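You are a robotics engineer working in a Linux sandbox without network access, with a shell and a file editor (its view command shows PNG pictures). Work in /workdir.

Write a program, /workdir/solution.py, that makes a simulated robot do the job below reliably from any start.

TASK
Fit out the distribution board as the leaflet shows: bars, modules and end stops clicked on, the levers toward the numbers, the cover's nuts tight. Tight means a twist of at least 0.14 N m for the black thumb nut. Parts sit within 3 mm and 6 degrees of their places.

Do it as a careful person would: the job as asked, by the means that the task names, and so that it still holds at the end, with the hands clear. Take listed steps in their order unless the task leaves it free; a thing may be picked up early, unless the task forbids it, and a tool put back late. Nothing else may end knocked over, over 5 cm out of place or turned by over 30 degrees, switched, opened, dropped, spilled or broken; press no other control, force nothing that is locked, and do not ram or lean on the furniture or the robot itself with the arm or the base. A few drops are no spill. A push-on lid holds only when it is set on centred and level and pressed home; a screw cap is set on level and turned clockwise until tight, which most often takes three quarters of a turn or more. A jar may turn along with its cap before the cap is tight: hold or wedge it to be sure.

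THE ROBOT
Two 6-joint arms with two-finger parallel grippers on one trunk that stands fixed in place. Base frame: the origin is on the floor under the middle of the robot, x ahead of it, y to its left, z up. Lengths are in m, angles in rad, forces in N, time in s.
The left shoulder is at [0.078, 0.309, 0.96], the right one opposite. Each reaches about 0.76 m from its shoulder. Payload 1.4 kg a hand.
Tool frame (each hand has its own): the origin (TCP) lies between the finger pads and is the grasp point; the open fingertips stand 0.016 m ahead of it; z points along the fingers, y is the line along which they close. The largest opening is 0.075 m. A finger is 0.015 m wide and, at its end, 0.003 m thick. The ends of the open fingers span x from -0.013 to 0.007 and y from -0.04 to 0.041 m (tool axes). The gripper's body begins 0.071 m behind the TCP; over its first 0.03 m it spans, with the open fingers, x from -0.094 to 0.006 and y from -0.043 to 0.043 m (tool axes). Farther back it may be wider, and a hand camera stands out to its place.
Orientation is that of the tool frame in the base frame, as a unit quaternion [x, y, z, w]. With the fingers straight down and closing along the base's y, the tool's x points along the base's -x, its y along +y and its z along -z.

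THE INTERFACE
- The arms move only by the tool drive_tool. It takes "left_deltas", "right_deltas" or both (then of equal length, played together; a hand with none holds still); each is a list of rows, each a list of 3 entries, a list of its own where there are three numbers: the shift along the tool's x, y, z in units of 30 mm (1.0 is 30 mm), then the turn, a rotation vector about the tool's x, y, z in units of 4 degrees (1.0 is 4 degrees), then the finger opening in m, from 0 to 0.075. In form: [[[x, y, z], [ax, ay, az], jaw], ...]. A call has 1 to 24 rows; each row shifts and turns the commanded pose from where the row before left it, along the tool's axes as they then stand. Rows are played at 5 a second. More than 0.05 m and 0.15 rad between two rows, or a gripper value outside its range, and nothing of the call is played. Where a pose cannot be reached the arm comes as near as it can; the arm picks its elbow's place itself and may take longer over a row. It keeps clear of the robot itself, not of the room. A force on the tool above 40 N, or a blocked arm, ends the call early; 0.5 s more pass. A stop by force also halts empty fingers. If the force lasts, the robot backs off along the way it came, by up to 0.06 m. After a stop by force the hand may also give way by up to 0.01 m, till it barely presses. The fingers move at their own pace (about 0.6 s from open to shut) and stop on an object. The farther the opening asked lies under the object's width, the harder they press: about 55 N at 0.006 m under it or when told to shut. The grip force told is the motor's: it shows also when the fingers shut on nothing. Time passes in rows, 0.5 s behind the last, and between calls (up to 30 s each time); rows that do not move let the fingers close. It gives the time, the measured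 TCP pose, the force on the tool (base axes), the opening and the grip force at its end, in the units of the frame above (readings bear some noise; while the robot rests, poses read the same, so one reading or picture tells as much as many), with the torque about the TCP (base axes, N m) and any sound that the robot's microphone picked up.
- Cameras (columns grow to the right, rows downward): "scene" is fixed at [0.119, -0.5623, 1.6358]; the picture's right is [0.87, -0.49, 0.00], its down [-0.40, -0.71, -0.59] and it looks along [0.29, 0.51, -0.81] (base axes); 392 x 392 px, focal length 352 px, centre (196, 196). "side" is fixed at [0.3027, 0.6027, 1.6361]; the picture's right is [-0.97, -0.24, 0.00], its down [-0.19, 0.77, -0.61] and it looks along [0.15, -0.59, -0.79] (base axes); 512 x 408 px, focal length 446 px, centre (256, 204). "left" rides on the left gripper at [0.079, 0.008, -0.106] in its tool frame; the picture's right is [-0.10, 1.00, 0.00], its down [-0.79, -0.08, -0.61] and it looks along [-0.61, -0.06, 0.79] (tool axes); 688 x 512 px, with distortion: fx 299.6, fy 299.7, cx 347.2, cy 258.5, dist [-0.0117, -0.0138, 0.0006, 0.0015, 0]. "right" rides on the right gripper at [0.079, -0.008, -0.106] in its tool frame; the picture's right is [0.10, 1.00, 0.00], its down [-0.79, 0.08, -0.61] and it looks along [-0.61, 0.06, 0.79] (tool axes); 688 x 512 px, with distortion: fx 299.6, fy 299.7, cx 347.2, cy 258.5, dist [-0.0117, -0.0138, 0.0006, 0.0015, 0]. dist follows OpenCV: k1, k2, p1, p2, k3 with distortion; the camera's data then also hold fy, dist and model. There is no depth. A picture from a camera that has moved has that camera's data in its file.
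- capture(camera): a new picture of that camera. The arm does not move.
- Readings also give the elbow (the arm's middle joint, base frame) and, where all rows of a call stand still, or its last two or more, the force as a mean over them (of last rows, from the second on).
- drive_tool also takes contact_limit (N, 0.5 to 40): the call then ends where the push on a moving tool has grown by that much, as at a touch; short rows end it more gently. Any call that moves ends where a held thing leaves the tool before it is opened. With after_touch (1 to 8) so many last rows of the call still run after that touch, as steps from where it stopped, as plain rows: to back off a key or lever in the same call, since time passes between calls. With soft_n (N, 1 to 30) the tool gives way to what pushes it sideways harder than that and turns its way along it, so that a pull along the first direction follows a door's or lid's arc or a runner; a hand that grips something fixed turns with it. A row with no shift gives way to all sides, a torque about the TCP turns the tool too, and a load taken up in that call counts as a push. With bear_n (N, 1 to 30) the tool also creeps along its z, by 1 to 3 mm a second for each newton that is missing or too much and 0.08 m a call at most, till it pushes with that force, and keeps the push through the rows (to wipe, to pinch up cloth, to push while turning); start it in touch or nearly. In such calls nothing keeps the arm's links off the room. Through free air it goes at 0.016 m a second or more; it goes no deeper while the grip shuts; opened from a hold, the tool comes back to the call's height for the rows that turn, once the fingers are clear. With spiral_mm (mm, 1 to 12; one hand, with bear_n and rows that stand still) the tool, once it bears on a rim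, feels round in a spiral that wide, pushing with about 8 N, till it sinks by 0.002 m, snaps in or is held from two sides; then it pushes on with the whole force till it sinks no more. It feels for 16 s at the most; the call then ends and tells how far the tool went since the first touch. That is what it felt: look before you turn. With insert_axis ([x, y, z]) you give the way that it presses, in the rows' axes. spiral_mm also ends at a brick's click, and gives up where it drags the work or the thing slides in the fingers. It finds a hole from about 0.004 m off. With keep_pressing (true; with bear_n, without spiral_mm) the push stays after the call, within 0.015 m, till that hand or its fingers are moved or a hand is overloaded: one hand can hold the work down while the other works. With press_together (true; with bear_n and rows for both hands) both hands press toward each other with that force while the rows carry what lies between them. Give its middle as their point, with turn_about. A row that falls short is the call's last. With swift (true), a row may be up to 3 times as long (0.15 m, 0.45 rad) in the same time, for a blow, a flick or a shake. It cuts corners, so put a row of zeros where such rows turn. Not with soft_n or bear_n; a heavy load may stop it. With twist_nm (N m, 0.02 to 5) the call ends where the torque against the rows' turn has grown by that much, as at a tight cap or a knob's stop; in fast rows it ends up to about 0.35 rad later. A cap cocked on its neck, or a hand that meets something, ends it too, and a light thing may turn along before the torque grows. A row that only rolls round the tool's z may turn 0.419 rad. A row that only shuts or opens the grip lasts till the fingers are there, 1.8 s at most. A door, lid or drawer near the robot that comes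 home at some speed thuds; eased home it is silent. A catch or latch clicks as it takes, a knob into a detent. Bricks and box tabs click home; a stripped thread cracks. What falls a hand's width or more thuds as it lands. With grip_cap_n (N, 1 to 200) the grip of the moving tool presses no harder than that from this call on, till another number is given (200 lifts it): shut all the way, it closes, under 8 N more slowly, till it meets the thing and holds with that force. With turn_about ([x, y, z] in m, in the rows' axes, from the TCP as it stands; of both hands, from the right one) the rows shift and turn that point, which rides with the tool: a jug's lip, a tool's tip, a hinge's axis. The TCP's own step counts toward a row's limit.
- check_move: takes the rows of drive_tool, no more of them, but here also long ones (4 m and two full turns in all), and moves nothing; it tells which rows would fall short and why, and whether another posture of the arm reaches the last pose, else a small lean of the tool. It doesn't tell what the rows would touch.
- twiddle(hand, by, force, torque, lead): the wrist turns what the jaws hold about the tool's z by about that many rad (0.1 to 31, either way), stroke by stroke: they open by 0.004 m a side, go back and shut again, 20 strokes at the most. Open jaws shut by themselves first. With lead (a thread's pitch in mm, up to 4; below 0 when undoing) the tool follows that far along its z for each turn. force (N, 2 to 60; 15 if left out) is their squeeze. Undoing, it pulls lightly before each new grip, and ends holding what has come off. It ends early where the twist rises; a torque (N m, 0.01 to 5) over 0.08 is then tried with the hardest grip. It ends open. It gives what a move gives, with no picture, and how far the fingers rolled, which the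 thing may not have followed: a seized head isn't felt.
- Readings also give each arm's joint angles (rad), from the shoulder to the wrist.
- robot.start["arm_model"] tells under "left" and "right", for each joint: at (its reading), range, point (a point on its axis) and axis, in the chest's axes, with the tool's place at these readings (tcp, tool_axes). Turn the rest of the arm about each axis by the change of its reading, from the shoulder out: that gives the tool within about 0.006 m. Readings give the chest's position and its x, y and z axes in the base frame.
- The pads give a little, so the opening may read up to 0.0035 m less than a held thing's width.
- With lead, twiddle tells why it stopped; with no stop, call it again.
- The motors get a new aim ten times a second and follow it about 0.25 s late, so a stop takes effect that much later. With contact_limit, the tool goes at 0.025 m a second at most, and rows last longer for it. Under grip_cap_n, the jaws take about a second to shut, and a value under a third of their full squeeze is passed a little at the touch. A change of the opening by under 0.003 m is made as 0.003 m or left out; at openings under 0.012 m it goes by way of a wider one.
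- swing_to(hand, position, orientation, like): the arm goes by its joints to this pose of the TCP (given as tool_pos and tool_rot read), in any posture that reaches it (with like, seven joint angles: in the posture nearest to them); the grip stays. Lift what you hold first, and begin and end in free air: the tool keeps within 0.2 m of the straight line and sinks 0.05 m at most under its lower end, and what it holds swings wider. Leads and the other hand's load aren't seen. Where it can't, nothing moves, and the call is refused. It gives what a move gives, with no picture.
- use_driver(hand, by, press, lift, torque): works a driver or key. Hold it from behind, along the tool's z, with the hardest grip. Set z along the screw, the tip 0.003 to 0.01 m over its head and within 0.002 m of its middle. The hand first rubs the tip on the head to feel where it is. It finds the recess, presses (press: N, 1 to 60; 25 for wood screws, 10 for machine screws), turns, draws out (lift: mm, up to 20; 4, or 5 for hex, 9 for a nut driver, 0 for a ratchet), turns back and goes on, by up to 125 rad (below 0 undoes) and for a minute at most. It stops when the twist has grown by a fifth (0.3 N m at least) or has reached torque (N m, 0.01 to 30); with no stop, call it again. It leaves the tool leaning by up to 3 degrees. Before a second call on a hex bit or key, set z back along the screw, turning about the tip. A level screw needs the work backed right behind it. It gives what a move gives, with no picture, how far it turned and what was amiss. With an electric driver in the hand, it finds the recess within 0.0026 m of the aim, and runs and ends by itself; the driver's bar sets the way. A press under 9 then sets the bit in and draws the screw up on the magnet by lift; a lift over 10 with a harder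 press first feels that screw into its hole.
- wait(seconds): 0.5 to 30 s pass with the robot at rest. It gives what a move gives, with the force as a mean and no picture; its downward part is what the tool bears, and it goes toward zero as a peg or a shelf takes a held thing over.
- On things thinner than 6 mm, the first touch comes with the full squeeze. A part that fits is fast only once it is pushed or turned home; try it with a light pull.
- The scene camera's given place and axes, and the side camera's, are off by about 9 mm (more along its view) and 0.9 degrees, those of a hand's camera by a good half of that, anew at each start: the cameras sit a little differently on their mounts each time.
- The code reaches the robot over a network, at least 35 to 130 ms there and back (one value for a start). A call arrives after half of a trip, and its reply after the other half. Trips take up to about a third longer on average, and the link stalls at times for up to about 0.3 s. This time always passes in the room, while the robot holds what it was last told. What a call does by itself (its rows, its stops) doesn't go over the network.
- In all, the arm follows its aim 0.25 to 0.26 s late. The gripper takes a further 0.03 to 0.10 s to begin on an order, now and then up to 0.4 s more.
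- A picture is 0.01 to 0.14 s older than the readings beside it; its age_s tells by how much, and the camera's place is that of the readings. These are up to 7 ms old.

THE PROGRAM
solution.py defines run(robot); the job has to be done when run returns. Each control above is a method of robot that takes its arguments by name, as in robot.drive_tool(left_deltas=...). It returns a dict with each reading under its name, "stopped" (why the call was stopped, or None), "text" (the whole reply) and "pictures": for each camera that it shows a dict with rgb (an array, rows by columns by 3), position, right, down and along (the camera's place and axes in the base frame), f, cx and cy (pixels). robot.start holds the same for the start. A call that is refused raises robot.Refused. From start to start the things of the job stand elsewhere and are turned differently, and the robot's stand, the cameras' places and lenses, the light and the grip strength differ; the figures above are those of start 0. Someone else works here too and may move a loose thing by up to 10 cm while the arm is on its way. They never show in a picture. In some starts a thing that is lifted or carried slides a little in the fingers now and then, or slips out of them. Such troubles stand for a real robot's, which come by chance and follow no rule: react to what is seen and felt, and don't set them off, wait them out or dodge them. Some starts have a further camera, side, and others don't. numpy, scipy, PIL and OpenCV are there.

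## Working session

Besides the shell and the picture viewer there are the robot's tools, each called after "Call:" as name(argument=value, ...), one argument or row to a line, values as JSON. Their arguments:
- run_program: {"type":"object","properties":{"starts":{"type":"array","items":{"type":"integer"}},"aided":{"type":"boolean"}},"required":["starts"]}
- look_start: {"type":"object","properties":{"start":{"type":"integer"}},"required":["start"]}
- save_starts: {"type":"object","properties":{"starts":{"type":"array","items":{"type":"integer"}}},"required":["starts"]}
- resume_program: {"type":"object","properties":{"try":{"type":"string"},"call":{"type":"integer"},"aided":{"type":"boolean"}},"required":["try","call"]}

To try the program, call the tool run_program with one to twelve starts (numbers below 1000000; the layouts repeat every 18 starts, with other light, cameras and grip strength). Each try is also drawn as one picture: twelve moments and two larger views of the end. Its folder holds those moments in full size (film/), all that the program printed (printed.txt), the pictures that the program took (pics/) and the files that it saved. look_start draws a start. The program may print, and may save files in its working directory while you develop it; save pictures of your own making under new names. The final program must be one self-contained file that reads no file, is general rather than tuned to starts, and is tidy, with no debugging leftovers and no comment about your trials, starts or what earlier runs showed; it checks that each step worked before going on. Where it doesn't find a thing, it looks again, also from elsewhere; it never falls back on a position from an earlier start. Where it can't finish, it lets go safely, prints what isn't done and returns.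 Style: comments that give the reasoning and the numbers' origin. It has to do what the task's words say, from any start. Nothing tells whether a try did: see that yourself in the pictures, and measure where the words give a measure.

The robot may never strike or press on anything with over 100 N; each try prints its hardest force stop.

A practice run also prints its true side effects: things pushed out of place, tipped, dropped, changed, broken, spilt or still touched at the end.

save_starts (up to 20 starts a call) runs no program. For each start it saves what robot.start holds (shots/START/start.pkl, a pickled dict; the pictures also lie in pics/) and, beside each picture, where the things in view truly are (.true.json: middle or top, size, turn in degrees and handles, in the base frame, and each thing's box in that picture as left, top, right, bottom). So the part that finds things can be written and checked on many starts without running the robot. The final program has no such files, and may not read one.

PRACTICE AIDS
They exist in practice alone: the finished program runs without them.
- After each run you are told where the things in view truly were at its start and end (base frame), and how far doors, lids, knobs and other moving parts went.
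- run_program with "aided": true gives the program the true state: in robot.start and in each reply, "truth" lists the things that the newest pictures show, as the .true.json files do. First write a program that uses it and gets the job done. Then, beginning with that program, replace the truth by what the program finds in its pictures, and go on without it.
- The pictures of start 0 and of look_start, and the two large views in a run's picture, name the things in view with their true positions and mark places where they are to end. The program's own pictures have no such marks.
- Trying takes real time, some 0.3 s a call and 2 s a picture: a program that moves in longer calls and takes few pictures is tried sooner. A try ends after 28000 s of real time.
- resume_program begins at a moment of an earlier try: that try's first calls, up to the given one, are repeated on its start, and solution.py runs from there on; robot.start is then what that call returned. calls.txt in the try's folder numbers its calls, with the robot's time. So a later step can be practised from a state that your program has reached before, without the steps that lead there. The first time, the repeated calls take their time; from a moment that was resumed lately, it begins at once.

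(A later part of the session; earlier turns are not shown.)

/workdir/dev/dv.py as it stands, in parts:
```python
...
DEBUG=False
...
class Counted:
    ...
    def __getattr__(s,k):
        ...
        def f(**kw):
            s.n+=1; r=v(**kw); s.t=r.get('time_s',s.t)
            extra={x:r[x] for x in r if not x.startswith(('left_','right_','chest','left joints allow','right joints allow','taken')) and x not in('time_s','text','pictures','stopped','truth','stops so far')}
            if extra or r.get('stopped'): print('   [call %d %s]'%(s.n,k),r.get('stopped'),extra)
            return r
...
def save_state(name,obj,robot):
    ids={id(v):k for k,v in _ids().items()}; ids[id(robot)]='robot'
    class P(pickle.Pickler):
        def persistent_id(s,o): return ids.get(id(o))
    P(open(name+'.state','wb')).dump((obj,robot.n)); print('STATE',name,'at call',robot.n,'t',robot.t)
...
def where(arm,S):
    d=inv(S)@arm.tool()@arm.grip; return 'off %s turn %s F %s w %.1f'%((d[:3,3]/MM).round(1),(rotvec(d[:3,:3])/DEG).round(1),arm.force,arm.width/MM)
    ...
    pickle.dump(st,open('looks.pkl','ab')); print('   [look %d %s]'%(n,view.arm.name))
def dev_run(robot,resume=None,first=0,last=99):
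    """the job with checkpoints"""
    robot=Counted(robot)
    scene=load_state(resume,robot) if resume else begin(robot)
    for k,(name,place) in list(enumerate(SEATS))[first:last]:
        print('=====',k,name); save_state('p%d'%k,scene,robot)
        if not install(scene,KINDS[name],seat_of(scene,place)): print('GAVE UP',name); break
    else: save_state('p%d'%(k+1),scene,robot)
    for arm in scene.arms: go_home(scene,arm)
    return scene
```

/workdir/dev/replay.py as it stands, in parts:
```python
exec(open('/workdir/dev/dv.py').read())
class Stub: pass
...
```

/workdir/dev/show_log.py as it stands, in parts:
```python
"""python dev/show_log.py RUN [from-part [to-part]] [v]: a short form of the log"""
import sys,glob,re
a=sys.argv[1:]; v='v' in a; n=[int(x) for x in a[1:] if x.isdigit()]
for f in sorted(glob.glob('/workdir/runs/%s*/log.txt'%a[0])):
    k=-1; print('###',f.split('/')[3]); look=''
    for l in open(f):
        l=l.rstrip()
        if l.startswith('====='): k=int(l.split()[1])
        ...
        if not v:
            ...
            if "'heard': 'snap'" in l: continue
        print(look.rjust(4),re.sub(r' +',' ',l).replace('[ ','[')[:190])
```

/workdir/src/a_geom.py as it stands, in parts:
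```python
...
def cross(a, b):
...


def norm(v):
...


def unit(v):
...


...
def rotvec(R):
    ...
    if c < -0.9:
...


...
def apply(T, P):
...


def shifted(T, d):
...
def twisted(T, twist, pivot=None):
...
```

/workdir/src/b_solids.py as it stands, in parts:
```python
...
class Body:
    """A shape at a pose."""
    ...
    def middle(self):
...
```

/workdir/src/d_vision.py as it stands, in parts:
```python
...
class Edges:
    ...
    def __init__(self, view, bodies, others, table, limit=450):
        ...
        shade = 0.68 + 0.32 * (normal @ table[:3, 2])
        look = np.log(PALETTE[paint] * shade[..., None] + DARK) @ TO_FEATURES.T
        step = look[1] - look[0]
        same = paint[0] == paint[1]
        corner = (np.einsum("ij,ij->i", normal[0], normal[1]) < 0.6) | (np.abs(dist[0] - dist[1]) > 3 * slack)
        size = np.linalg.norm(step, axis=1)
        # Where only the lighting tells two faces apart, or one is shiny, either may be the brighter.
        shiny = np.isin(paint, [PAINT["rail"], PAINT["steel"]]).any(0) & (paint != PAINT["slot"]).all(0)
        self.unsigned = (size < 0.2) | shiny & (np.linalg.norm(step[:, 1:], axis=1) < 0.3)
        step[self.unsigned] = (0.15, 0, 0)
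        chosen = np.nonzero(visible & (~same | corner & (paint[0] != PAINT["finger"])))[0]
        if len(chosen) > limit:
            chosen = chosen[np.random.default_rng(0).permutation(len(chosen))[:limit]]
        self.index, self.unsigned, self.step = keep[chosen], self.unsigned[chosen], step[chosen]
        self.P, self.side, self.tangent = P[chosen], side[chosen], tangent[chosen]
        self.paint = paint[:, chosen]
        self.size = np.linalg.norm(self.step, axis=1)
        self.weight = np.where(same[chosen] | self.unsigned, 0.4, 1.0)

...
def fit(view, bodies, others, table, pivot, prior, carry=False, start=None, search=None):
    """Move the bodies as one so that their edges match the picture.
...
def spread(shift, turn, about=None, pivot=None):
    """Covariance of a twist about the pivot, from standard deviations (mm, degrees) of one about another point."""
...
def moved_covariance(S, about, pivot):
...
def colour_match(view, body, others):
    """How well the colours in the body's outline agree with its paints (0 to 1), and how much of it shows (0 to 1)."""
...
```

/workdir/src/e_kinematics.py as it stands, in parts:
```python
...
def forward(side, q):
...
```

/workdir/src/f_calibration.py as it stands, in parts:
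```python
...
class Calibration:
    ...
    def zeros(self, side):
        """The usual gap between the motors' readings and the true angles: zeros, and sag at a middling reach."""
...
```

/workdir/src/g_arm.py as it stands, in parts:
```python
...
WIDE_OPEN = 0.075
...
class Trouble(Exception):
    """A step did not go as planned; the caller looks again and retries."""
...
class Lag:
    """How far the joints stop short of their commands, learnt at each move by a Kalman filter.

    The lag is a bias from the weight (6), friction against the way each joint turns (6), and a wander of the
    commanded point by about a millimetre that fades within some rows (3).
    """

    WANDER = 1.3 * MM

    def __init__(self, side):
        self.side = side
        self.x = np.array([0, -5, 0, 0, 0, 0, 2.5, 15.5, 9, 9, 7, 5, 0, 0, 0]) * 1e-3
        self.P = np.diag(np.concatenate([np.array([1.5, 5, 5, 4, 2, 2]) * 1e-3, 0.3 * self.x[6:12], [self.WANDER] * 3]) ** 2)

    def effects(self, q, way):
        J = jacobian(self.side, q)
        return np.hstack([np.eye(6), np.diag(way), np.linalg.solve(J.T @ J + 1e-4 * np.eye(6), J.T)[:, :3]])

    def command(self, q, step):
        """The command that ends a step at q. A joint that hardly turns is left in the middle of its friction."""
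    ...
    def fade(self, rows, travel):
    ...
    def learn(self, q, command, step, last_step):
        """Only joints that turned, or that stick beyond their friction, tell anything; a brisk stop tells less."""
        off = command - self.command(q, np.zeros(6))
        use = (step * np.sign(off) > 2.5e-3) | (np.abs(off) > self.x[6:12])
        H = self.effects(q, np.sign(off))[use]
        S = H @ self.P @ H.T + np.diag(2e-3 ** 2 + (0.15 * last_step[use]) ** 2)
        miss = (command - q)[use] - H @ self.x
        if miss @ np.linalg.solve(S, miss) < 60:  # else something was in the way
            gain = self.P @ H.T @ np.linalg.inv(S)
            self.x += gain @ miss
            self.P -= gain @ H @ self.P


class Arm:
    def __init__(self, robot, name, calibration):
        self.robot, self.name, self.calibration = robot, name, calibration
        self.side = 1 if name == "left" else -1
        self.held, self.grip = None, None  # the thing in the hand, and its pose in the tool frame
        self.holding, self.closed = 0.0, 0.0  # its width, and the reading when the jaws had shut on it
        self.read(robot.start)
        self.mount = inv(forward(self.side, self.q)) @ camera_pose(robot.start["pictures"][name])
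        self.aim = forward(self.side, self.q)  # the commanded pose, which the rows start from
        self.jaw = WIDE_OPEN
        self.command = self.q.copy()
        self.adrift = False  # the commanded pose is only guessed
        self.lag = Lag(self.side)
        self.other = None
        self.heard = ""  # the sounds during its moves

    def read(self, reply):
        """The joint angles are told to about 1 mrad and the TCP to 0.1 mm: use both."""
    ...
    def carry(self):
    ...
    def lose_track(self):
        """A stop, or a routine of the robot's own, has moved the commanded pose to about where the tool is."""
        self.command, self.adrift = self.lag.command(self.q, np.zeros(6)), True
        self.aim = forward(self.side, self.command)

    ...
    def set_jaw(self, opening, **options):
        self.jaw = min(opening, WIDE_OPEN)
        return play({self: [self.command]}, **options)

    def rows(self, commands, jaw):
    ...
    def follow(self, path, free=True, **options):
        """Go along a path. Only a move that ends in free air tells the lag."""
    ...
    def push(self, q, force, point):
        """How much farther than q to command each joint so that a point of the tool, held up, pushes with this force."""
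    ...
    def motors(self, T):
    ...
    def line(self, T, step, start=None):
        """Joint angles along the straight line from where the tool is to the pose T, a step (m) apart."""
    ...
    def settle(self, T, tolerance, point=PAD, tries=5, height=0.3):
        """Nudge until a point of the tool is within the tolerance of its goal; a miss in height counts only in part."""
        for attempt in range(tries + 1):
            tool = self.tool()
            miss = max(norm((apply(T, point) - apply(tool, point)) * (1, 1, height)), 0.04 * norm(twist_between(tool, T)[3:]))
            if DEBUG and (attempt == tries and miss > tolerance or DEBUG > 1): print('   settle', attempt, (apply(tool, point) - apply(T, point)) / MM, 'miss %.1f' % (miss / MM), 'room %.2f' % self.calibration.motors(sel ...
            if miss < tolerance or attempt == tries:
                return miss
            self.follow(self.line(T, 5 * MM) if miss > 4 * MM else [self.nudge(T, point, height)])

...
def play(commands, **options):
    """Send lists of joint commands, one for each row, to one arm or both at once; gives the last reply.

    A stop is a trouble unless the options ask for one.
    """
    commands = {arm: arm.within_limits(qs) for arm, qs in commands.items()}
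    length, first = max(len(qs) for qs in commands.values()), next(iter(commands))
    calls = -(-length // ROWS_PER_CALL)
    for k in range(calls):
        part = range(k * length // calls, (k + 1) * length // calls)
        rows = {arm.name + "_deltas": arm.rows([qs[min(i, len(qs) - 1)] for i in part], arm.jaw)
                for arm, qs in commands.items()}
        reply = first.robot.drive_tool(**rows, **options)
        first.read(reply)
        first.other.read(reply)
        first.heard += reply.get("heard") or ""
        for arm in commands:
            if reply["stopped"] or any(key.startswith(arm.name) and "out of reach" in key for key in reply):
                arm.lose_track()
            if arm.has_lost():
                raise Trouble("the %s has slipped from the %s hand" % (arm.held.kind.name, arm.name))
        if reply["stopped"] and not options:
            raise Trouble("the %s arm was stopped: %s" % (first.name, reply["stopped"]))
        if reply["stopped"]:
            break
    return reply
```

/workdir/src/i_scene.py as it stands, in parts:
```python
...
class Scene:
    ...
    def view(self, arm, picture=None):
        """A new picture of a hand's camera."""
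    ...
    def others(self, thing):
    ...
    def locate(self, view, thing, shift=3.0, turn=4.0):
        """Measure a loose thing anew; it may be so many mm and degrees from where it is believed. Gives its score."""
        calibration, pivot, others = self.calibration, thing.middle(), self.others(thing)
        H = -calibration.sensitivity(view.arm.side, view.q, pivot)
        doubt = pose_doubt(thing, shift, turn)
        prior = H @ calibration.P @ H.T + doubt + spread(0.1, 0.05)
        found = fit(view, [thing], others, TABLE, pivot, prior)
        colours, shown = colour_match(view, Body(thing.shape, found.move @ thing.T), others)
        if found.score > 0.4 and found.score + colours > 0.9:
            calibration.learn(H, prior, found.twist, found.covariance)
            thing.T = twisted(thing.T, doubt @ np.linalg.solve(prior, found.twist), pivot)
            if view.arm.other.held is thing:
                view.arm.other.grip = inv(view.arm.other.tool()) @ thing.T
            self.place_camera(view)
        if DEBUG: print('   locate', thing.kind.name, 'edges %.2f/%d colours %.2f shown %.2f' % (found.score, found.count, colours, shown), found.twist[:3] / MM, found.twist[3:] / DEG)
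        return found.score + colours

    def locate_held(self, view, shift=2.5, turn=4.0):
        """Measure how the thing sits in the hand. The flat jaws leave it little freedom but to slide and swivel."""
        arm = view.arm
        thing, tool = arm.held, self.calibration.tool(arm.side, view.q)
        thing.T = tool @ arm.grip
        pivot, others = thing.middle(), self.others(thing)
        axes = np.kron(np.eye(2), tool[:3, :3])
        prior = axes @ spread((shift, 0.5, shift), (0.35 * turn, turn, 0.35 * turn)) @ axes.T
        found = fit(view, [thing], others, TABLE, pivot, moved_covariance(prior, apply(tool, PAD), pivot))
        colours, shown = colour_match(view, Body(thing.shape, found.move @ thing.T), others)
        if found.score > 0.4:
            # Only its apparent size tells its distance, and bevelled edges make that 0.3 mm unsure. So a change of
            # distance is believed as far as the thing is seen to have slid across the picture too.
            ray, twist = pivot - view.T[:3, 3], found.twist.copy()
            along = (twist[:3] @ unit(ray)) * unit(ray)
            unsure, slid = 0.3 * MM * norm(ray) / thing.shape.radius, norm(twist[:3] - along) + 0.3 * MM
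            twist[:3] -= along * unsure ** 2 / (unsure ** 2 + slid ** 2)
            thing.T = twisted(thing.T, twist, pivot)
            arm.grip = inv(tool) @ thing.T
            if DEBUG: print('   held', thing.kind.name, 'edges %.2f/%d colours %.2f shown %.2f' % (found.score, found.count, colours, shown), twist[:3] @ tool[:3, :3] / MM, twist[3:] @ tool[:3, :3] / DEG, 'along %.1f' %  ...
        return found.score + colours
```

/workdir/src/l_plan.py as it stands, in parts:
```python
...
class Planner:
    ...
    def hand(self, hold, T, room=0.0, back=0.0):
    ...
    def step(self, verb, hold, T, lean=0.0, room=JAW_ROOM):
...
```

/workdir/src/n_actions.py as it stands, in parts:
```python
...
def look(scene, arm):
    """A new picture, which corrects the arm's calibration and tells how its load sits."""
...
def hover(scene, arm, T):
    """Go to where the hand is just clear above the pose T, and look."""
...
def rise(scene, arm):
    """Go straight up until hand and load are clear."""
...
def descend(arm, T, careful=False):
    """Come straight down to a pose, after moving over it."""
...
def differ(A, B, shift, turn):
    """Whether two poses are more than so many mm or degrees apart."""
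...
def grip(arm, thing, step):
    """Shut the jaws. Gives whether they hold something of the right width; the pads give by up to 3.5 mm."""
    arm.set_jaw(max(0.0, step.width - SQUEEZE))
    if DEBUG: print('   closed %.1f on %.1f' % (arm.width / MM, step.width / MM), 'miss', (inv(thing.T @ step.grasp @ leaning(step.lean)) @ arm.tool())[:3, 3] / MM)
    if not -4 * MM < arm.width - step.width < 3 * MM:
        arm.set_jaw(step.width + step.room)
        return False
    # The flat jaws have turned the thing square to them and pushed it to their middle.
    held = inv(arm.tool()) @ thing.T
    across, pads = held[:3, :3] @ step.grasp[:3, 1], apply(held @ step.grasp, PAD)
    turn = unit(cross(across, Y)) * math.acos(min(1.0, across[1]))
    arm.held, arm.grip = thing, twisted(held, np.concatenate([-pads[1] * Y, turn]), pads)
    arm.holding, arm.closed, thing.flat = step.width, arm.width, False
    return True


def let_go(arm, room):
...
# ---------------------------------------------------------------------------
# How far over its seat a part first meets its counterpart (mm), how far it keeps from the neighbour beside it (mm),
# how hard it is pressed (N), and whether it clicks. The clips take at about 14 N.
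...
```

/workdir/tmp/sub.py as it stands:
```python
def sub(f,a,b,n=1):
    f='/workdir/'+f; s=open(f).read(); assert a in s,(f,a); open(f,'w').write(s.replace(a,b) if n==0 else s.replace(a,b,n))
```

View /workdir/tmp/a.png

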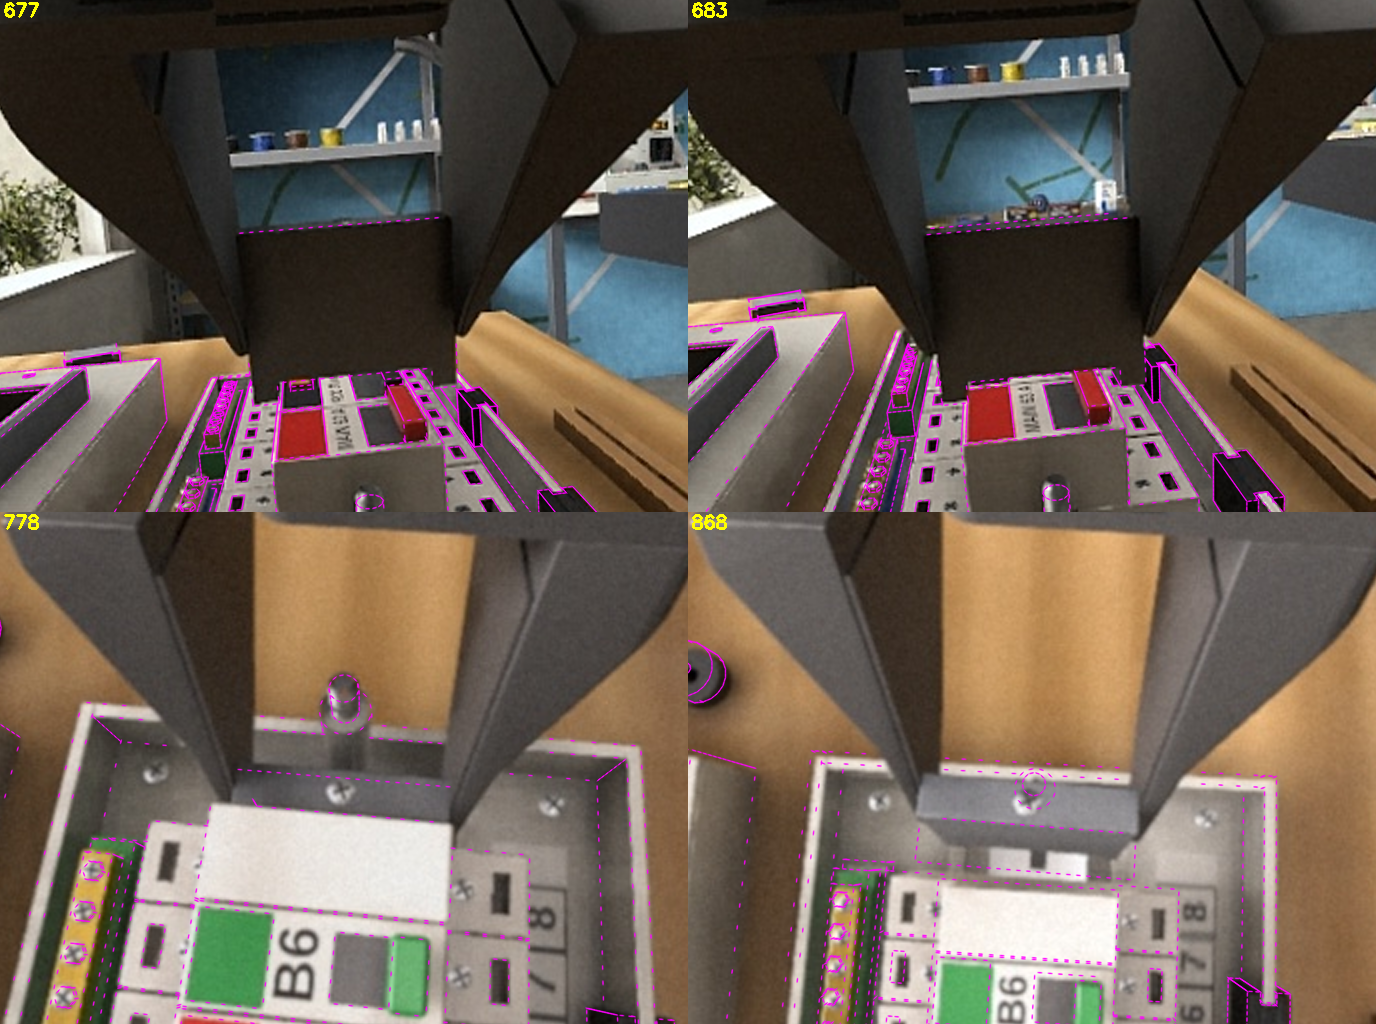

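```bash
cd /workdir; python - <<'E'
exec(open('tmp/sub.py').read())
f='src/i_scene.py'
s=open(f).read(); s=s[:s.index('    def locate_held(')]+'''    def fit_held(self, view, grip, doubt):
        """The best grip within about `doubt` mm or degrees of a given one, and its score. The flat jaws leave a thing
        little freedom but to slide and swivel."""
        thing, tool = view.arm.held, view.T @ inv(view.arm.mount)
        body, axes = Body(thing.shape, tool @ grip), np.kron(np.eye(2), tool[:3, :3])
        pivot = body.middle()
        prior = axes @ spread((doubt, 0.4, doubt), np.array([0.4, 1.4, 0.4]) * doubt) @ axes.T
        found = fit(view, [body], self.others(thing), TABLE, pivot, moved_covariance(prior, apply(tool, PAD), pivot))
        # Only its apparent size tells its distance, and bevelled edges make that 0.3 mm unsure. So a change of
        # distance is believed as far as the thing is seen to have slid across the picture too.
        ray, twist = pivot - view.T[:3, 3], found.twist.copy()
        along = (twist[:3] @ unit(ray)) * unit(ray)
        unsure, slid = 0.3 * MM * norm(ray) / thing.shape.radius, norm(twist[:3] - along) + 0.3 * MM
        twist[:3] -= along * unsure ** 2 / (unsure ** 2 + slid ** 2)
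        return found.score, inv(tool) @ twisted(body.T, twist, pivot)

    def locate_held(self, view):
        """Measure how the thing sits in the hand. One picture leaves some of that open, so the grip as it was first
        known is kept in mind until another suits the picture clearly better: then the thing has slid."""
        arm = view.arm
        colours, shown = colour_match(view, arm.held, self.others(arm.held))
        if shown < 0.55 * arm.most_shown:
            return
        arm.most_shown = max(arm.most_shown, shown)
        score, grip = self.fit_held(view, arm.first_grip, arm.grip_doubt)
        swivels = (0,) if score > 0.45 else (0, -20, 20)
        tries = [self.fit_held(view, twisted(arm.grip, np.array([0, 0, 0, 0, angle * DEG, 0]), PAD), 5.0) for angle in swivels]
        other_score, other = max(tries, key=lambda entry: entry[0])
        if DEBUG: print('   held', arm.held.kind.name, 'edges %.2f/0 colours %.2f shown %.2f' % (score, colours, shown), grip_change(arm.first_grip, grip), 'wide %.2f' % other_score, grip_change(arm.first_grip, other))
        if other_score > max(score + 0.12, 0.45):
            if DEBUG: print('   * slid', grip_change(arm.first_grip, other), '%.2f %.2f' % (score, other_score))
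            arm.grip = arm.first_grip = other
            arm.grip_doubt = 1.5
        elif score > 0.4:
            arm.grip = grip
        arm.carry()
'''
open(f,'w').write(s)
sub(f,"view.arm.other.grip = inv(view.arm.other.tool()) @ thing.T","view.arm.other.grip = inv(view.arm.other.tool()) @ thing.T")
f='src/d_vision.py'
sub(f,'''        self.unsigned = (size < 0.2) | shiny & (np.linalg.norm(step[:, 1:], axis=1) < 0.3)
''','''        # The same goes for an outline against the room beyond the table.
        room = ((owner < 0) & (dist > reach + 0.35)).any(0)
        self.unsigned = (size < 0.2) | shiny & (np.linalg.norm(step[:, 1:], axis=1) < 0.3) | room
''')
sub(f,"self.weight = np.where(same[chosen] | self.unsigned, 0.4, 1.0)","self.weight = np.where((same[chosen] | self.unsigned) & ~room[chosen], 0.4, 1.0)")
f='src/g_arm.py'
sub(f,'''        self.holding, self.closed = 0.0, 0.0''','''        self.first_grip, self.grip_doubt = None, 0.0  # that pose as first known, and within how many mm or degrees
        self.most_shown = 0.0  # the largest share of the thing that the hand's camera has seen
        self.holding, self.closed = 0.0, 0.0''')
sub(f,'''        self.jaw = min(opening, WIDE_OPEN)
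''','''        self.jaw = min(opening, WIDE_OPEN)
        self.lag.fade(1, 0)
''')
sub(f,'''        self.command, self.adrift = self.lag.command(self.q, np.zeros(6)), True
        self.aim = forward(self.side, self.command)''','''        self.command, self.aim, self.adrift = self.q, forward(self.side, self.q), True''')
sub(f,'''        self.x = np.array([0, -5, 0, 0, 0, 0, 2.5, 15.5, 9, 9, 7, 5, 0, 0, 0]) * 1e-3
        self.P = np.diag(np.concatenate([np.array([1.5, 5, 5, 4, 2, 2]) * 1e-3, 0.3 * self.x[6:12], [self.WANDER] * 3]) ** 2)
''','''        self.x = self.USUAL.copy()
        self.P = np.diag(self.SPREAD ** 2)
''')
sub(f,'''    WANDER = 1.3 * MM
''','''    WANDER = 1.3 * MM
    USUAL = np.array([0, -5, 0, 0, 0, 0, 2.5, 15.5, 9, 9, 7, 5, 0, 0, 0]) * 1e-3
    SPREAD = np.concatenate([np.array([1.5, 5, 5, 4, 2, 2]) * 1e-3, 0.3 * USUAL[6:12], [WANDER] * 3])
''')
sub(f,'''            self.x += gain @ miss
''','''            self.x = np.clip(self.x + gain @ miss, self.USUAL - 3 * self.SPREAD, self.USUAL + 3 * self.SPREAD)
''')
sub(f,'''        reply = first.robot.drive_tool(**rows, **options)
''','''        if DEBUG: q_before = {arm: arm.q for arm in commands}
        reply = first.robot.drive_tool(**rows, **options)
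''')
sub(f,'''        first.heard +=''','''        if DEBUG: record_move(commands, part, q_before, reply)
        first.heard +=''')
sub(f,'''        for attempt in range(tries + 1):
            tool = self.tool()
            miss =''','''        miss = np.inf
        for attempt in range(tries + 1):
            tool, before = self.tool(), miss
            miss =''')
sub(f,'''            if miss < tolerance or attempt == tries:
''','''            if miss < tolerance or attempt == tries or min(miss, before) > 6 * MM and attempt:  # the last: it is blocked
''')
f='src/n_actions.py'
sub(f,'''    arm.holding, arm.closed, thing.flat = step.width, arm.width, False
''','''    arm.first_grip, arm.grip_doubt, arm.most_shown = arm.grip, 2.5 if step.lean else 0.8 if thing.flat else 1.5, 0.0
    arm.holding, arm.closed, thing.flat = step.width, arm.width, False
''')
s=open(f).read(); s=s[:s.index('# How far over its seat a part first')]+'''# How far over its seat a part first meets its counterpart (mm), how far aside it comes down past its neighbour (mm),
# how hard it is pressed (N), and whether it clicks. The clips take at about 14 N.
Fitting = namedtuple("Fitting", "depth aside force clicks")


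def fitting_of(thing):
    if thing.kind.name.endswith(" bar"):
        return Fitting(5.5, 0.0, 22, True)
    return {ENTRY: Fitting(21.5, 0.0, 8, False), BUSBAR: Fitting(7.4, 0.0, 25, True), COVER: Fitting(17, 0.0, 8, False),
            NUT: Fitting(8, 0.0, 0, False), STOP: Fitting(5, 2.5, 22, True)}.get(thing.shape, Fitting(5, 4.0, 22, True))


def press(arm, force, point):
    """Push with what is in the hand and ease off again. Gives whether something clicked."""
    shares, more = (0.2, 0.4, 0.6, 0.8, 1, 1, 1, 0.6, 0.3, 0.1), arm.push(arm.q, force, point)
    arm.heard = ""
    arm.lag.fade(len(shares), 0)
    play({arm: [arm.q + share * more for share in shares]})
    return bool(arm.heard)


def fit_in(scene, thing, step, *_):
    arm, seat, how = step.arm, step.T, fitting_of(thing)
    # Modules are set on from left to right, so their free side is the right; the end stops' is the outer one.
    outward = thing.shape is STOP and apply(inv(scene.base.T), seat[:3, 3])[1] > 0
    aside = how.aside * MM * scene.base.T[:3, 1] * (1 if outward else -1)

    def tool_at(offset, height):
        return shifted(seat, offset + height * MM * Z) @ inv(arm.grip)

    def miss():
        return (thing.T[:3, 3] - seat[:3, 3]) / MM

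    hover(scene, arm, tool_at(aside, 0))
    if differ(inv(step.grasp), arm.grip, 2.5, 4):
        return
    descend(arm, tool_at(aside, how.depth + 5), True)
    for attempt in range(12):
        if attempt % (2 if how.clicks else 3) == 0:
            look(scene, arm)
            if differ(inv(step.grasp), arm.grip, 4, 8):
                rise(scene, arm)
                return
        # What the pictures say may be off by some tenths of a millimetre: each new try aims a little farther out.
        aim, foot = 0.3 * MM * math.sqrt(attempt) * rz(2.4 * attempt) @ X, arm.grip[:3, 3]
        over = tool_at(aim + aside / 4, how.depth + 3)
        if arm.settle(over, (0.9 if how.clicks else 0.6) * MM, foot, 4) > 5 * MM:
            raise Trouble("something is in the way of the %s" % thing.kind.name)
        if DEBUG: print('   hover', where(arm, seat))
        arm.follow(arm.line(tool_at(aim, -2), 4 * MM, over), free=False)
        if DEBUG: print('   lowered', where(arm, seat))
        if how.clicks or miss()[2] < 0.5 * how.depth:
            # A module is leant on its neighbour meanwhile, which keeps it in its place on the rail.
            clicked = how.force and press(arm, -how.force * Z - 2.5 * unit(aside) * (how.aside > 3), foot)
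            if DEBUG: print('   pressed', where(arm, seat), clicked)
            if clicked or not how.clicks:
                break
        arm.follow(arm.line(over, 6 * MM))
    else:
        raise Trouble("the %s does not go in" % thing.kind.name)
    if thing.shape is NUT:
        tighten(scene, arm, thing, seat)
    let_go(arm, TIGHT_ROOM)
    thing.T = seat
    rise(scene, arm)
    scene.locate(look(scene, arm), thing, 1.5, 1.5)
    if DEBUG: print('   rests', (inv(seat) @ thing.T)[:3, 3] / MM, rotvec((inv(seat) @ thing.T)[:3, :3]) / DEG)
    thing.T, thing.fitted = seat, True


def tighten(scene, arm, thing, seat):
    raise NotImplementedError


ACTIONS = {"pick": pick, "set down": set_down, "offer": hand_over, "drag": drag, "fit": fit_in}
'''
open(f,'w').write(s)
open('dev/dv.py','a').write('''
def grip_change(a,b):
    d=b@inv(a); return '%s%s'%(((apply(d,PAD)-PAD)/MM).round(1),(rotvec(d[:3,:3])/DEG).round(1))
def record_move(commands,part,q_before,reply):
    import inspect
    who=[f.function for f in inspect.stack(0)[2:5]]
    for a,qs in commands.items():
        pickle.dump(dict(n=a.robot.n,side=a.side,before=q_before[a],cmds=[qs[min(i,len(qs)-1)] for i in part],after=a.q,who=who,x=a.lag.x.copy(),held=a.held and a.held.kind.name,force=a.force,torque=a.torque,stopped=reply['stopped'],t=reply['time_s']),open('moves.pkl','ab'))
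class Watchdog(Exception): pass
''')
sub('dev/dv.py',"s.n+=1; r=v(**kw);","\n            if s.n>s.__dict__.get('limit',1e9): raise Watchdog()\n            s.n+=1; r=v(**kw);".lstrip('\n').lstrip())
sub('dev/dv.py',"def dev_run(robot,resume=None,first=0,last=99):","def dev_run(robot,resume=None,first=0,last=99,per_part=170):")
sub('dev/dv.py',"save_state('p%d'%k,scene,robot)\n","save_state('p%d'%k,scene,robot); robot.limit=robot.n+per_part\n")
sub('dev/show_log.py',"        print(look.rjust(4),re.sub(r' +',' ',l).replace('[ ','[')[:190])","        try: print(look.rjust(4),re.sub(r' +',' ',l).replace('[ ','[')[:170],flush=True)\n        except BrokenPipeError: import os; os._exit(0)")
E
(cat dev/head.txt; cat <<'E'
lib.DEBUG=1
def tighten(scene,arm,thing,seat):
    centre=seat[:3,3]; start=arm.tool(); w=arm.holding
    ok=lambda a: arm.calibration.motors(arm.side,twisted(start,np.r_[0,0,0,0,0,a*DEG],centre))[1]>0.06
    lo=next(a for a in range(0,-100,-5) if not ok(a-5) or a<=-60); hi=next(a for a in range(0,100,5) if not ok(a+5) or a>=60)
    print('   * range',lo,hi,'tilt %.0f'%(math.acos(-start[2,2])/DEG),where(arm,seat))
    arm.held=None; angle=0; total=0; dz=0
    at=lambda a,dz=0: arm.motors(twisted(start,np.r_[0,0,dz,0,0,a*DEG],centre))
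    def tq(): 
        return (arm.torque+np.cross(arm.tool()[:3,3]-centre,arm.force))[2]
    for stroke in range(9):
        r=None
        for a in np.linspace(angle,lo,3)[1:]:
            n=max(1,int(abs(a-angle)/5)); r=arm.follow([at(x,dz) for x in np.linspace(angle,a,n+1)[1:]],free=False); total+=angle-a; angle=a
            print('   * turned %d torque %.2f'%(total,tq()),'z %.1f'%((arm.tool()@arm.grip)[2,3]/MM-seat[2,3]/MM),arm.force,'trail',((arm.command-arm.q)*1e3).round(),'w %.1f'%(arm.width/MM),r.get(arm.name+'_grip_force'))
        stop=tq()>0.22
        arm.set_jaw(w+8*MM)
        v=look(scene,arm); thing.flat=False; f=fit(v,[thing],scene.others(thing),TABLE,thing.middle(),spread((.3,.3,3),1)); thing.T=f.move@thing.T; print('   * nut at',(inv(seat)@thing.T)[:3,3]/MM,'%.2f'%f.score)
        if stop or stroke==8: break
        dz=min(0,thing.T[2,3]-(start@arm.grip)[2,3])
        arm.follow([at(x,dz) for x in np.linspace(angle,hi,int((hi-angle)/7)+1)[1:]]); angle=hi
        arm.set_jaw(w-10*MM,grip_cap_n=20); print('   * shut %.1f'%(arm.width/MM))
    arm.set_jaw(w+8*MM,grip_cap_n=200)
lib.tighten=tighten
@logged
def run(robot): dev_run(robot,first=17,last=19,per_part=120)
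E
) > solution.py; python -c "
import solution"
```

```text
(no output)
```

Call:
run_program(
  starts=[0,3,5,7],
)

```text
start 0: the program ran to its end; ended at 212 s after 173 calls; force stops 0; side effects: board nut0 is still touched; picture: runs/032_start0/film.png
truly, at the start (base frame, m): black cable entry middle [0.532, 0.367, 0.751], turned 145.0 degrees; black cable entry middle [0.541, -0.219, 0.751], turned 108.0 degrees; copper busbar middle [0.313, 0.073, 0.743], turned 101.0 degrees; board cover middle [0.676, -0.035, 0.771], turned -90.0 degrees; wide red main switch middle [0.365, 0.316, 0.758], turned -139.0 degrees; wide black leakage breaker middle [0.715, -0.26, 0.758], turned -85.0 degrees; yellow band breaker middle [0.575, 0.161, 0.778], turned -102.0 degrees; blue band breaker middle [0.343, 0.208, 0.778], turned -68.0 degrees; blue band breaker middle [0.594, -0.281, 0.778], turned -103.0 degrees; red band breaker middle [0.461, -0.242, 0.778], turned -87.0 degrees; green band breaker middle [0.472, 0.216, 0.778], turned -72.0 degrees; red band breaker middle [0.443, 0.141, 0.778], turned -90.0 degrees; green band breaker middle [0.424, -0.332, 0.778], turned -103.0 degrees; plain blank module middle [0.581, -0.366, 0.749], turned 35.0 degrees; grey end stop middle [0.691, 0.212, 0.745], turned -42.0 degrees; black thumb nut middle [0.381, 0.091, 0.747], turned 96.0 degrees
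truly, at the end (base frame, m): black cable entry middle [0.532, 0.367, 0.751], turned 145.0 degrees; black cable entry middle [0.541, -0.219, 0.751], turned 108.0 degrees; copper busbar middle [0.313, 0.073, 0.743], turned 101.0 degrees; board cover middle [0.485, -0.04, 0.797], turned -90.0 degrees; wide red main switch middle [0.365, 0.316, 0.758], turned -139.0 degrees; wide black leakage breaker middle [0.715, -0.26, 0.758], turned -85.0 degrees; yellow band breaker middle [0.575, 0.161, 0.778], turned -102.0 degrees; blue band breaker middle [0.343, 0.208, 0.778], turned -68.0 degrees; blue band breaker middle [0.594, -0.281, 0.778], turned -103.0 degrees; red band breaker middle [0.461, -0.242, 0.778], turned -87.0 degrees; green band breaker middle [0.472, 0.216, 0.778], turned -72.0 degrees; red band breaker middle [0.443, 0.141, 0.778], turned -90.0 degrees; green band breaker middle [0.424, -0.332, 0.778], turned -103.0 degrees; plain blank module middle [0.581, -0.366, 0.749], turned 35.0 degrees; grey end stop middle [0.691, 0.212, 0.745], turned -42.0 degrees; black thumb nut middle [0.49, 0.093, 0.827], turned 94.0 degrees
EXC

start 3: the program ran to its end; ended at 209 s after 175 calls; force stops 0; side effects: board nut0 is still touched; picture: runs/032_start3/film.png
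truly, at the start (base frame, m): black cable entry middle [0.421, 0.22, 0.751], turned 25.0 degrees; black cable entry middle [0.501, -0.472, 0.751], turned 170.0 degrees; copper busbar middle [0.439, -0.119, 0.743], turned -85.0 degrees; board cover middle [0.722, -0.133, 0.771], turned -86.0 degrees; wide red main switch middle [0.749, 0.105, 0.758], turned 38.0 degrees; wide black leakage breaker middle [0.644, -0.482, 0.758], turned -76.0 degrees; yellow band breaker middle [0.626, 0.073, 0.778], turned -90.0 degrees; blue band breaker middle [0.436, 0.1, 0.778], turned -92.0 degrees; blue band breaker middle [0.623, -0.368, 0.778], turned -81.0 degrees; red band breaker middle [0.488, -0.323, 0.778], turned -99.0 degrees; green band breaker middle [0.615, 0.154, 0.778], turned -66.0 degrees; red band breaker middle [0.496, 0.05, 0.778], turned -84.0 degrees; green band breaker middle [0.456, -0.384, 0.778], turned -83.0 degrees; plain blank module middle [0.78, -0.388, 0.749], turned -127.0 degrees; grey end stop middle [0.631, 0.25, 0.745], turned 103.0 degrees; black thumb nut middle [0.556, 0.226, 0.747], turned -139.0 degrees
truly, at the end (base frame, m): black cable entry middle [0.421, 0.22, 0.751], turned 25.0 degrees; black cable entry middle [0.501, -0.472, 0.751], turned 170.0 degrees; copper busbar middle [0.439, -0.119, 0.743], turned -85.0 degrees; board cover middle [0.536, -0.14, 0.797], turned -90.0 degrees; wide red main switch middle [0.749, 0.105, 0.758], turned 38.0 degrees; wide black leakage breaker middle [0.644, -0.482, 0.758], turned -76.0 degrees; yellow band breaker middle [0.626, 0.073, 0.778], turned -90.0 degrees; blue band breaker middle [0.436, 0.1, 0.778], turned -92.0 degrees; blue band breaker middle [0.623, -0.368, 0.778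], turned -81.0 degrees; red band breaker middle [0.488, -0.323, 0.778], turned -99.0 degrees; green band breaker middle [0.615, 0.154, 0.778], turned -66.0 degrees; red band breaker middle [0.496, 0.05, 0.778], turned -84.0 degrees; green band breaker middle [0.456, -0.384, 0.778], turned -83.0 degrees; plain blank module middle [0.78, -0.388, 0.749], turned -127.0 degrees; grey end stop middle [0.631, 0.25, 0.745], turned 103.0 degrees; black thumb nut middle [0.541, -0.011, 0.833], turned -137.0 degrees
EXC

start 5: the program ran to its end; ended at 199 s after 175 calls; force stops 0; side effects: board nut0 is still touched; picture: runs/032_start5/film.png
truly, at the start (base frame, m): black cable entry middle [0.488, 0.306, 0.751], turned -152.0 degrees; black cable entry middle [0.667, -0.323, 0.751], turned 83.0 degrees; copper busbar middle [0.303, -0.063, 0.743], turned 97.0 degrees; board cover middle [0.682, -0.049, 0.771], turned -88.0 degrees; wide red main switch middle [0.735, 0.225, 0.758], turned -168.0 degrees; wide black leakage breaker middle [0.499, -0.363, 0.758], turned 15.0 degrees; yellow band breaker middle [0.55, 0.136, 0.778], turned -100.0 degrees; blue band breaker middle [0.433, 0.234, 0.778], turned -85.0 degrees; blue band breaker middle [0.616, -0.281, 0.778], turned -88.0 degrees; red band breaker middle [0.432, -0.224, 0.778], turned -109.0 degrees; green band breaker middle [0.539, 0.207, 0.778], turned -72.0 degrees; red band breaker middle [0.425, 0.183, 0.778], turned -95.0 degrees; green band breaker middle [0.455, -0.288, 0.778], turned -89.0 degrees; plain blank module middle [0.54, -0.236, 0.775], turned -93.0 degrees; grey end stop middle [0.65, 0.167, 0.745], turned -81.0 degrees; black thumb nut middle [0.307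, 0.049, 0.747], turned 23.0 degrees
truly, at the end (base frame, m): black cable entry middle [0.488, 0.306, 0.751], turned -152.0 degrees; black cable entry middle [0.667, -0.323, 0.751], turned 83.0 degrees; copper busbar middle [0.303, -0.063, 0.743], turned 97.0 degrees; board cover middle [0.485, -0.041, 0.797], turned -90.0 degrees; wide red main switch middle [0.735, 0.225, 0.758], turned -168.0 degrees; wide black leakage breaker middle [0.499, -0.363, 0.758], turned 15.0 degrees; yellow band breaker middle [0.55, 0.136, 0.778], turned -100.0 degrees; blue band breaker middle [0.433, 0.234, 0.778], turned -85.0 degrees; blue band breaker middle [0.616, -0.281, 0.778], turned -88.0 degrees; red band breaker middle [0.432, -0.224, 0.778], turned -109.0 degrees; green band breaker middle [0.539, 0.207, 0.778], turned -72.0 degrees; red band breaker middle [0.425, 0.183, 0.778], turned -95.0 degrees; green band breaker middle [0.455, -0.288, 0.778], turned -89.0 degrees; plain blank module middle [0.54, -0.236, 0.775], turned -93.0 degrees; grey end stop middle [0.65, 0.167, 0.745], turned -81.0 degrees; black thumb nut middle [0.487, 0.091, 0.827], turned 23.0 degrees
EXC

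start 7: the program ran to its end; ended at 213 s after 178 calls; force stops 0; side effects: board nut0 is still touched; picture: runs/032_start7/film.png
truly, at the start (base frame, m): black cable entry middle [0.53, 0.2, 0.751], turned 167.0 degrees; black cable entry middle [0.359, -0.371, 0.751], turned 172.0 degrees; copper busbar middle [0.35, -0.04, 0.755], turned -90.0 degrees; board cover middle [0.678, -0.04, 0.771], turned -90.0 degrees; wide red main switch middle [0.698, 0.206, 0.758], turned 36.0 degrees; wide black leakage breaker middle [0.499, -0.393, 0.758], turned -100.0 degrees; yellow band breaker middle [0.534, 0.149, 0.778], turned -107.0 degrees; blue band breaker middle [0.428, 0.248, 0.778], turned -58.0 degrees; blue band breaker middle [0.558, -0.313, 0.778], turned -81.0 degrees; red band breaker middle [0.409, -0.245, 0.778], turned -89.0 degrees; green band breaker middle [0.57, 0.244, 0.778], turned -97.0 degrees; red band breaker middle [0.416, 0.175, 0.778], turned -95.0 degrees; green band breaker middle [0.353, -0.298, 0.778], turned -103.0 degrees; plain blank module middle [0.547, -0.264, 0.749], turned 0.0 degrees; grey end stop middle [0.514, 0.326, 0.745], turned -78.0 degrees; black thumb nut middle [0.349, 0.23, 0.747], turned 37.0 degrees
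truly, at the end (base frame, m): black cable entry middle [0.53, 0.2, 0.751], turned 167.0 degrees; black cable entry middle [0.359, -0.371, 0.751], turned 172.0 degrees; copper busbar middle [0.35, -0.04, 0.755], turned -90.0 degrees; board cover middle [0.486, -0.04, 0.797], turned -90.0 degrees; wide red main switch middle [0.698, 0.206, 0.758], turned 36.0 degrees; wide black leakage breaker middle [0.499, -0.393, 0.758], turned -100.0 degrees; yellow band breaker middle [0.534, 0.149, 0.778], turned -107.0 degrees; blue band breaker middle [0.428, 0.248, 0.778], turned -58.0 degrees; blue band breaker middle [0.558, -0.313, 0.778], turned -81.0 degrees; red band breaker middle [0.409, -0.245, 0.778], turned -89.0 degrees; green band breaker middle [0.57, 0.244, 0.778], turned -97.0 degrees; red band breaker middle [0.416, 0.175, 0.778], turned -95.0 degrees; green band breaker middle [0.353, -0.298, 0.778], turned -103.0 degrees; plain blank module middle [0.547, -0.264, 0.749], turned 0.0 degrees; grey end stop middle [0.514, 0.326, 0.745], turned -78.0 degrees; black thumb nut middle [0.488, 0.092, 0.827], turned 35.0 degrees
EXC
```

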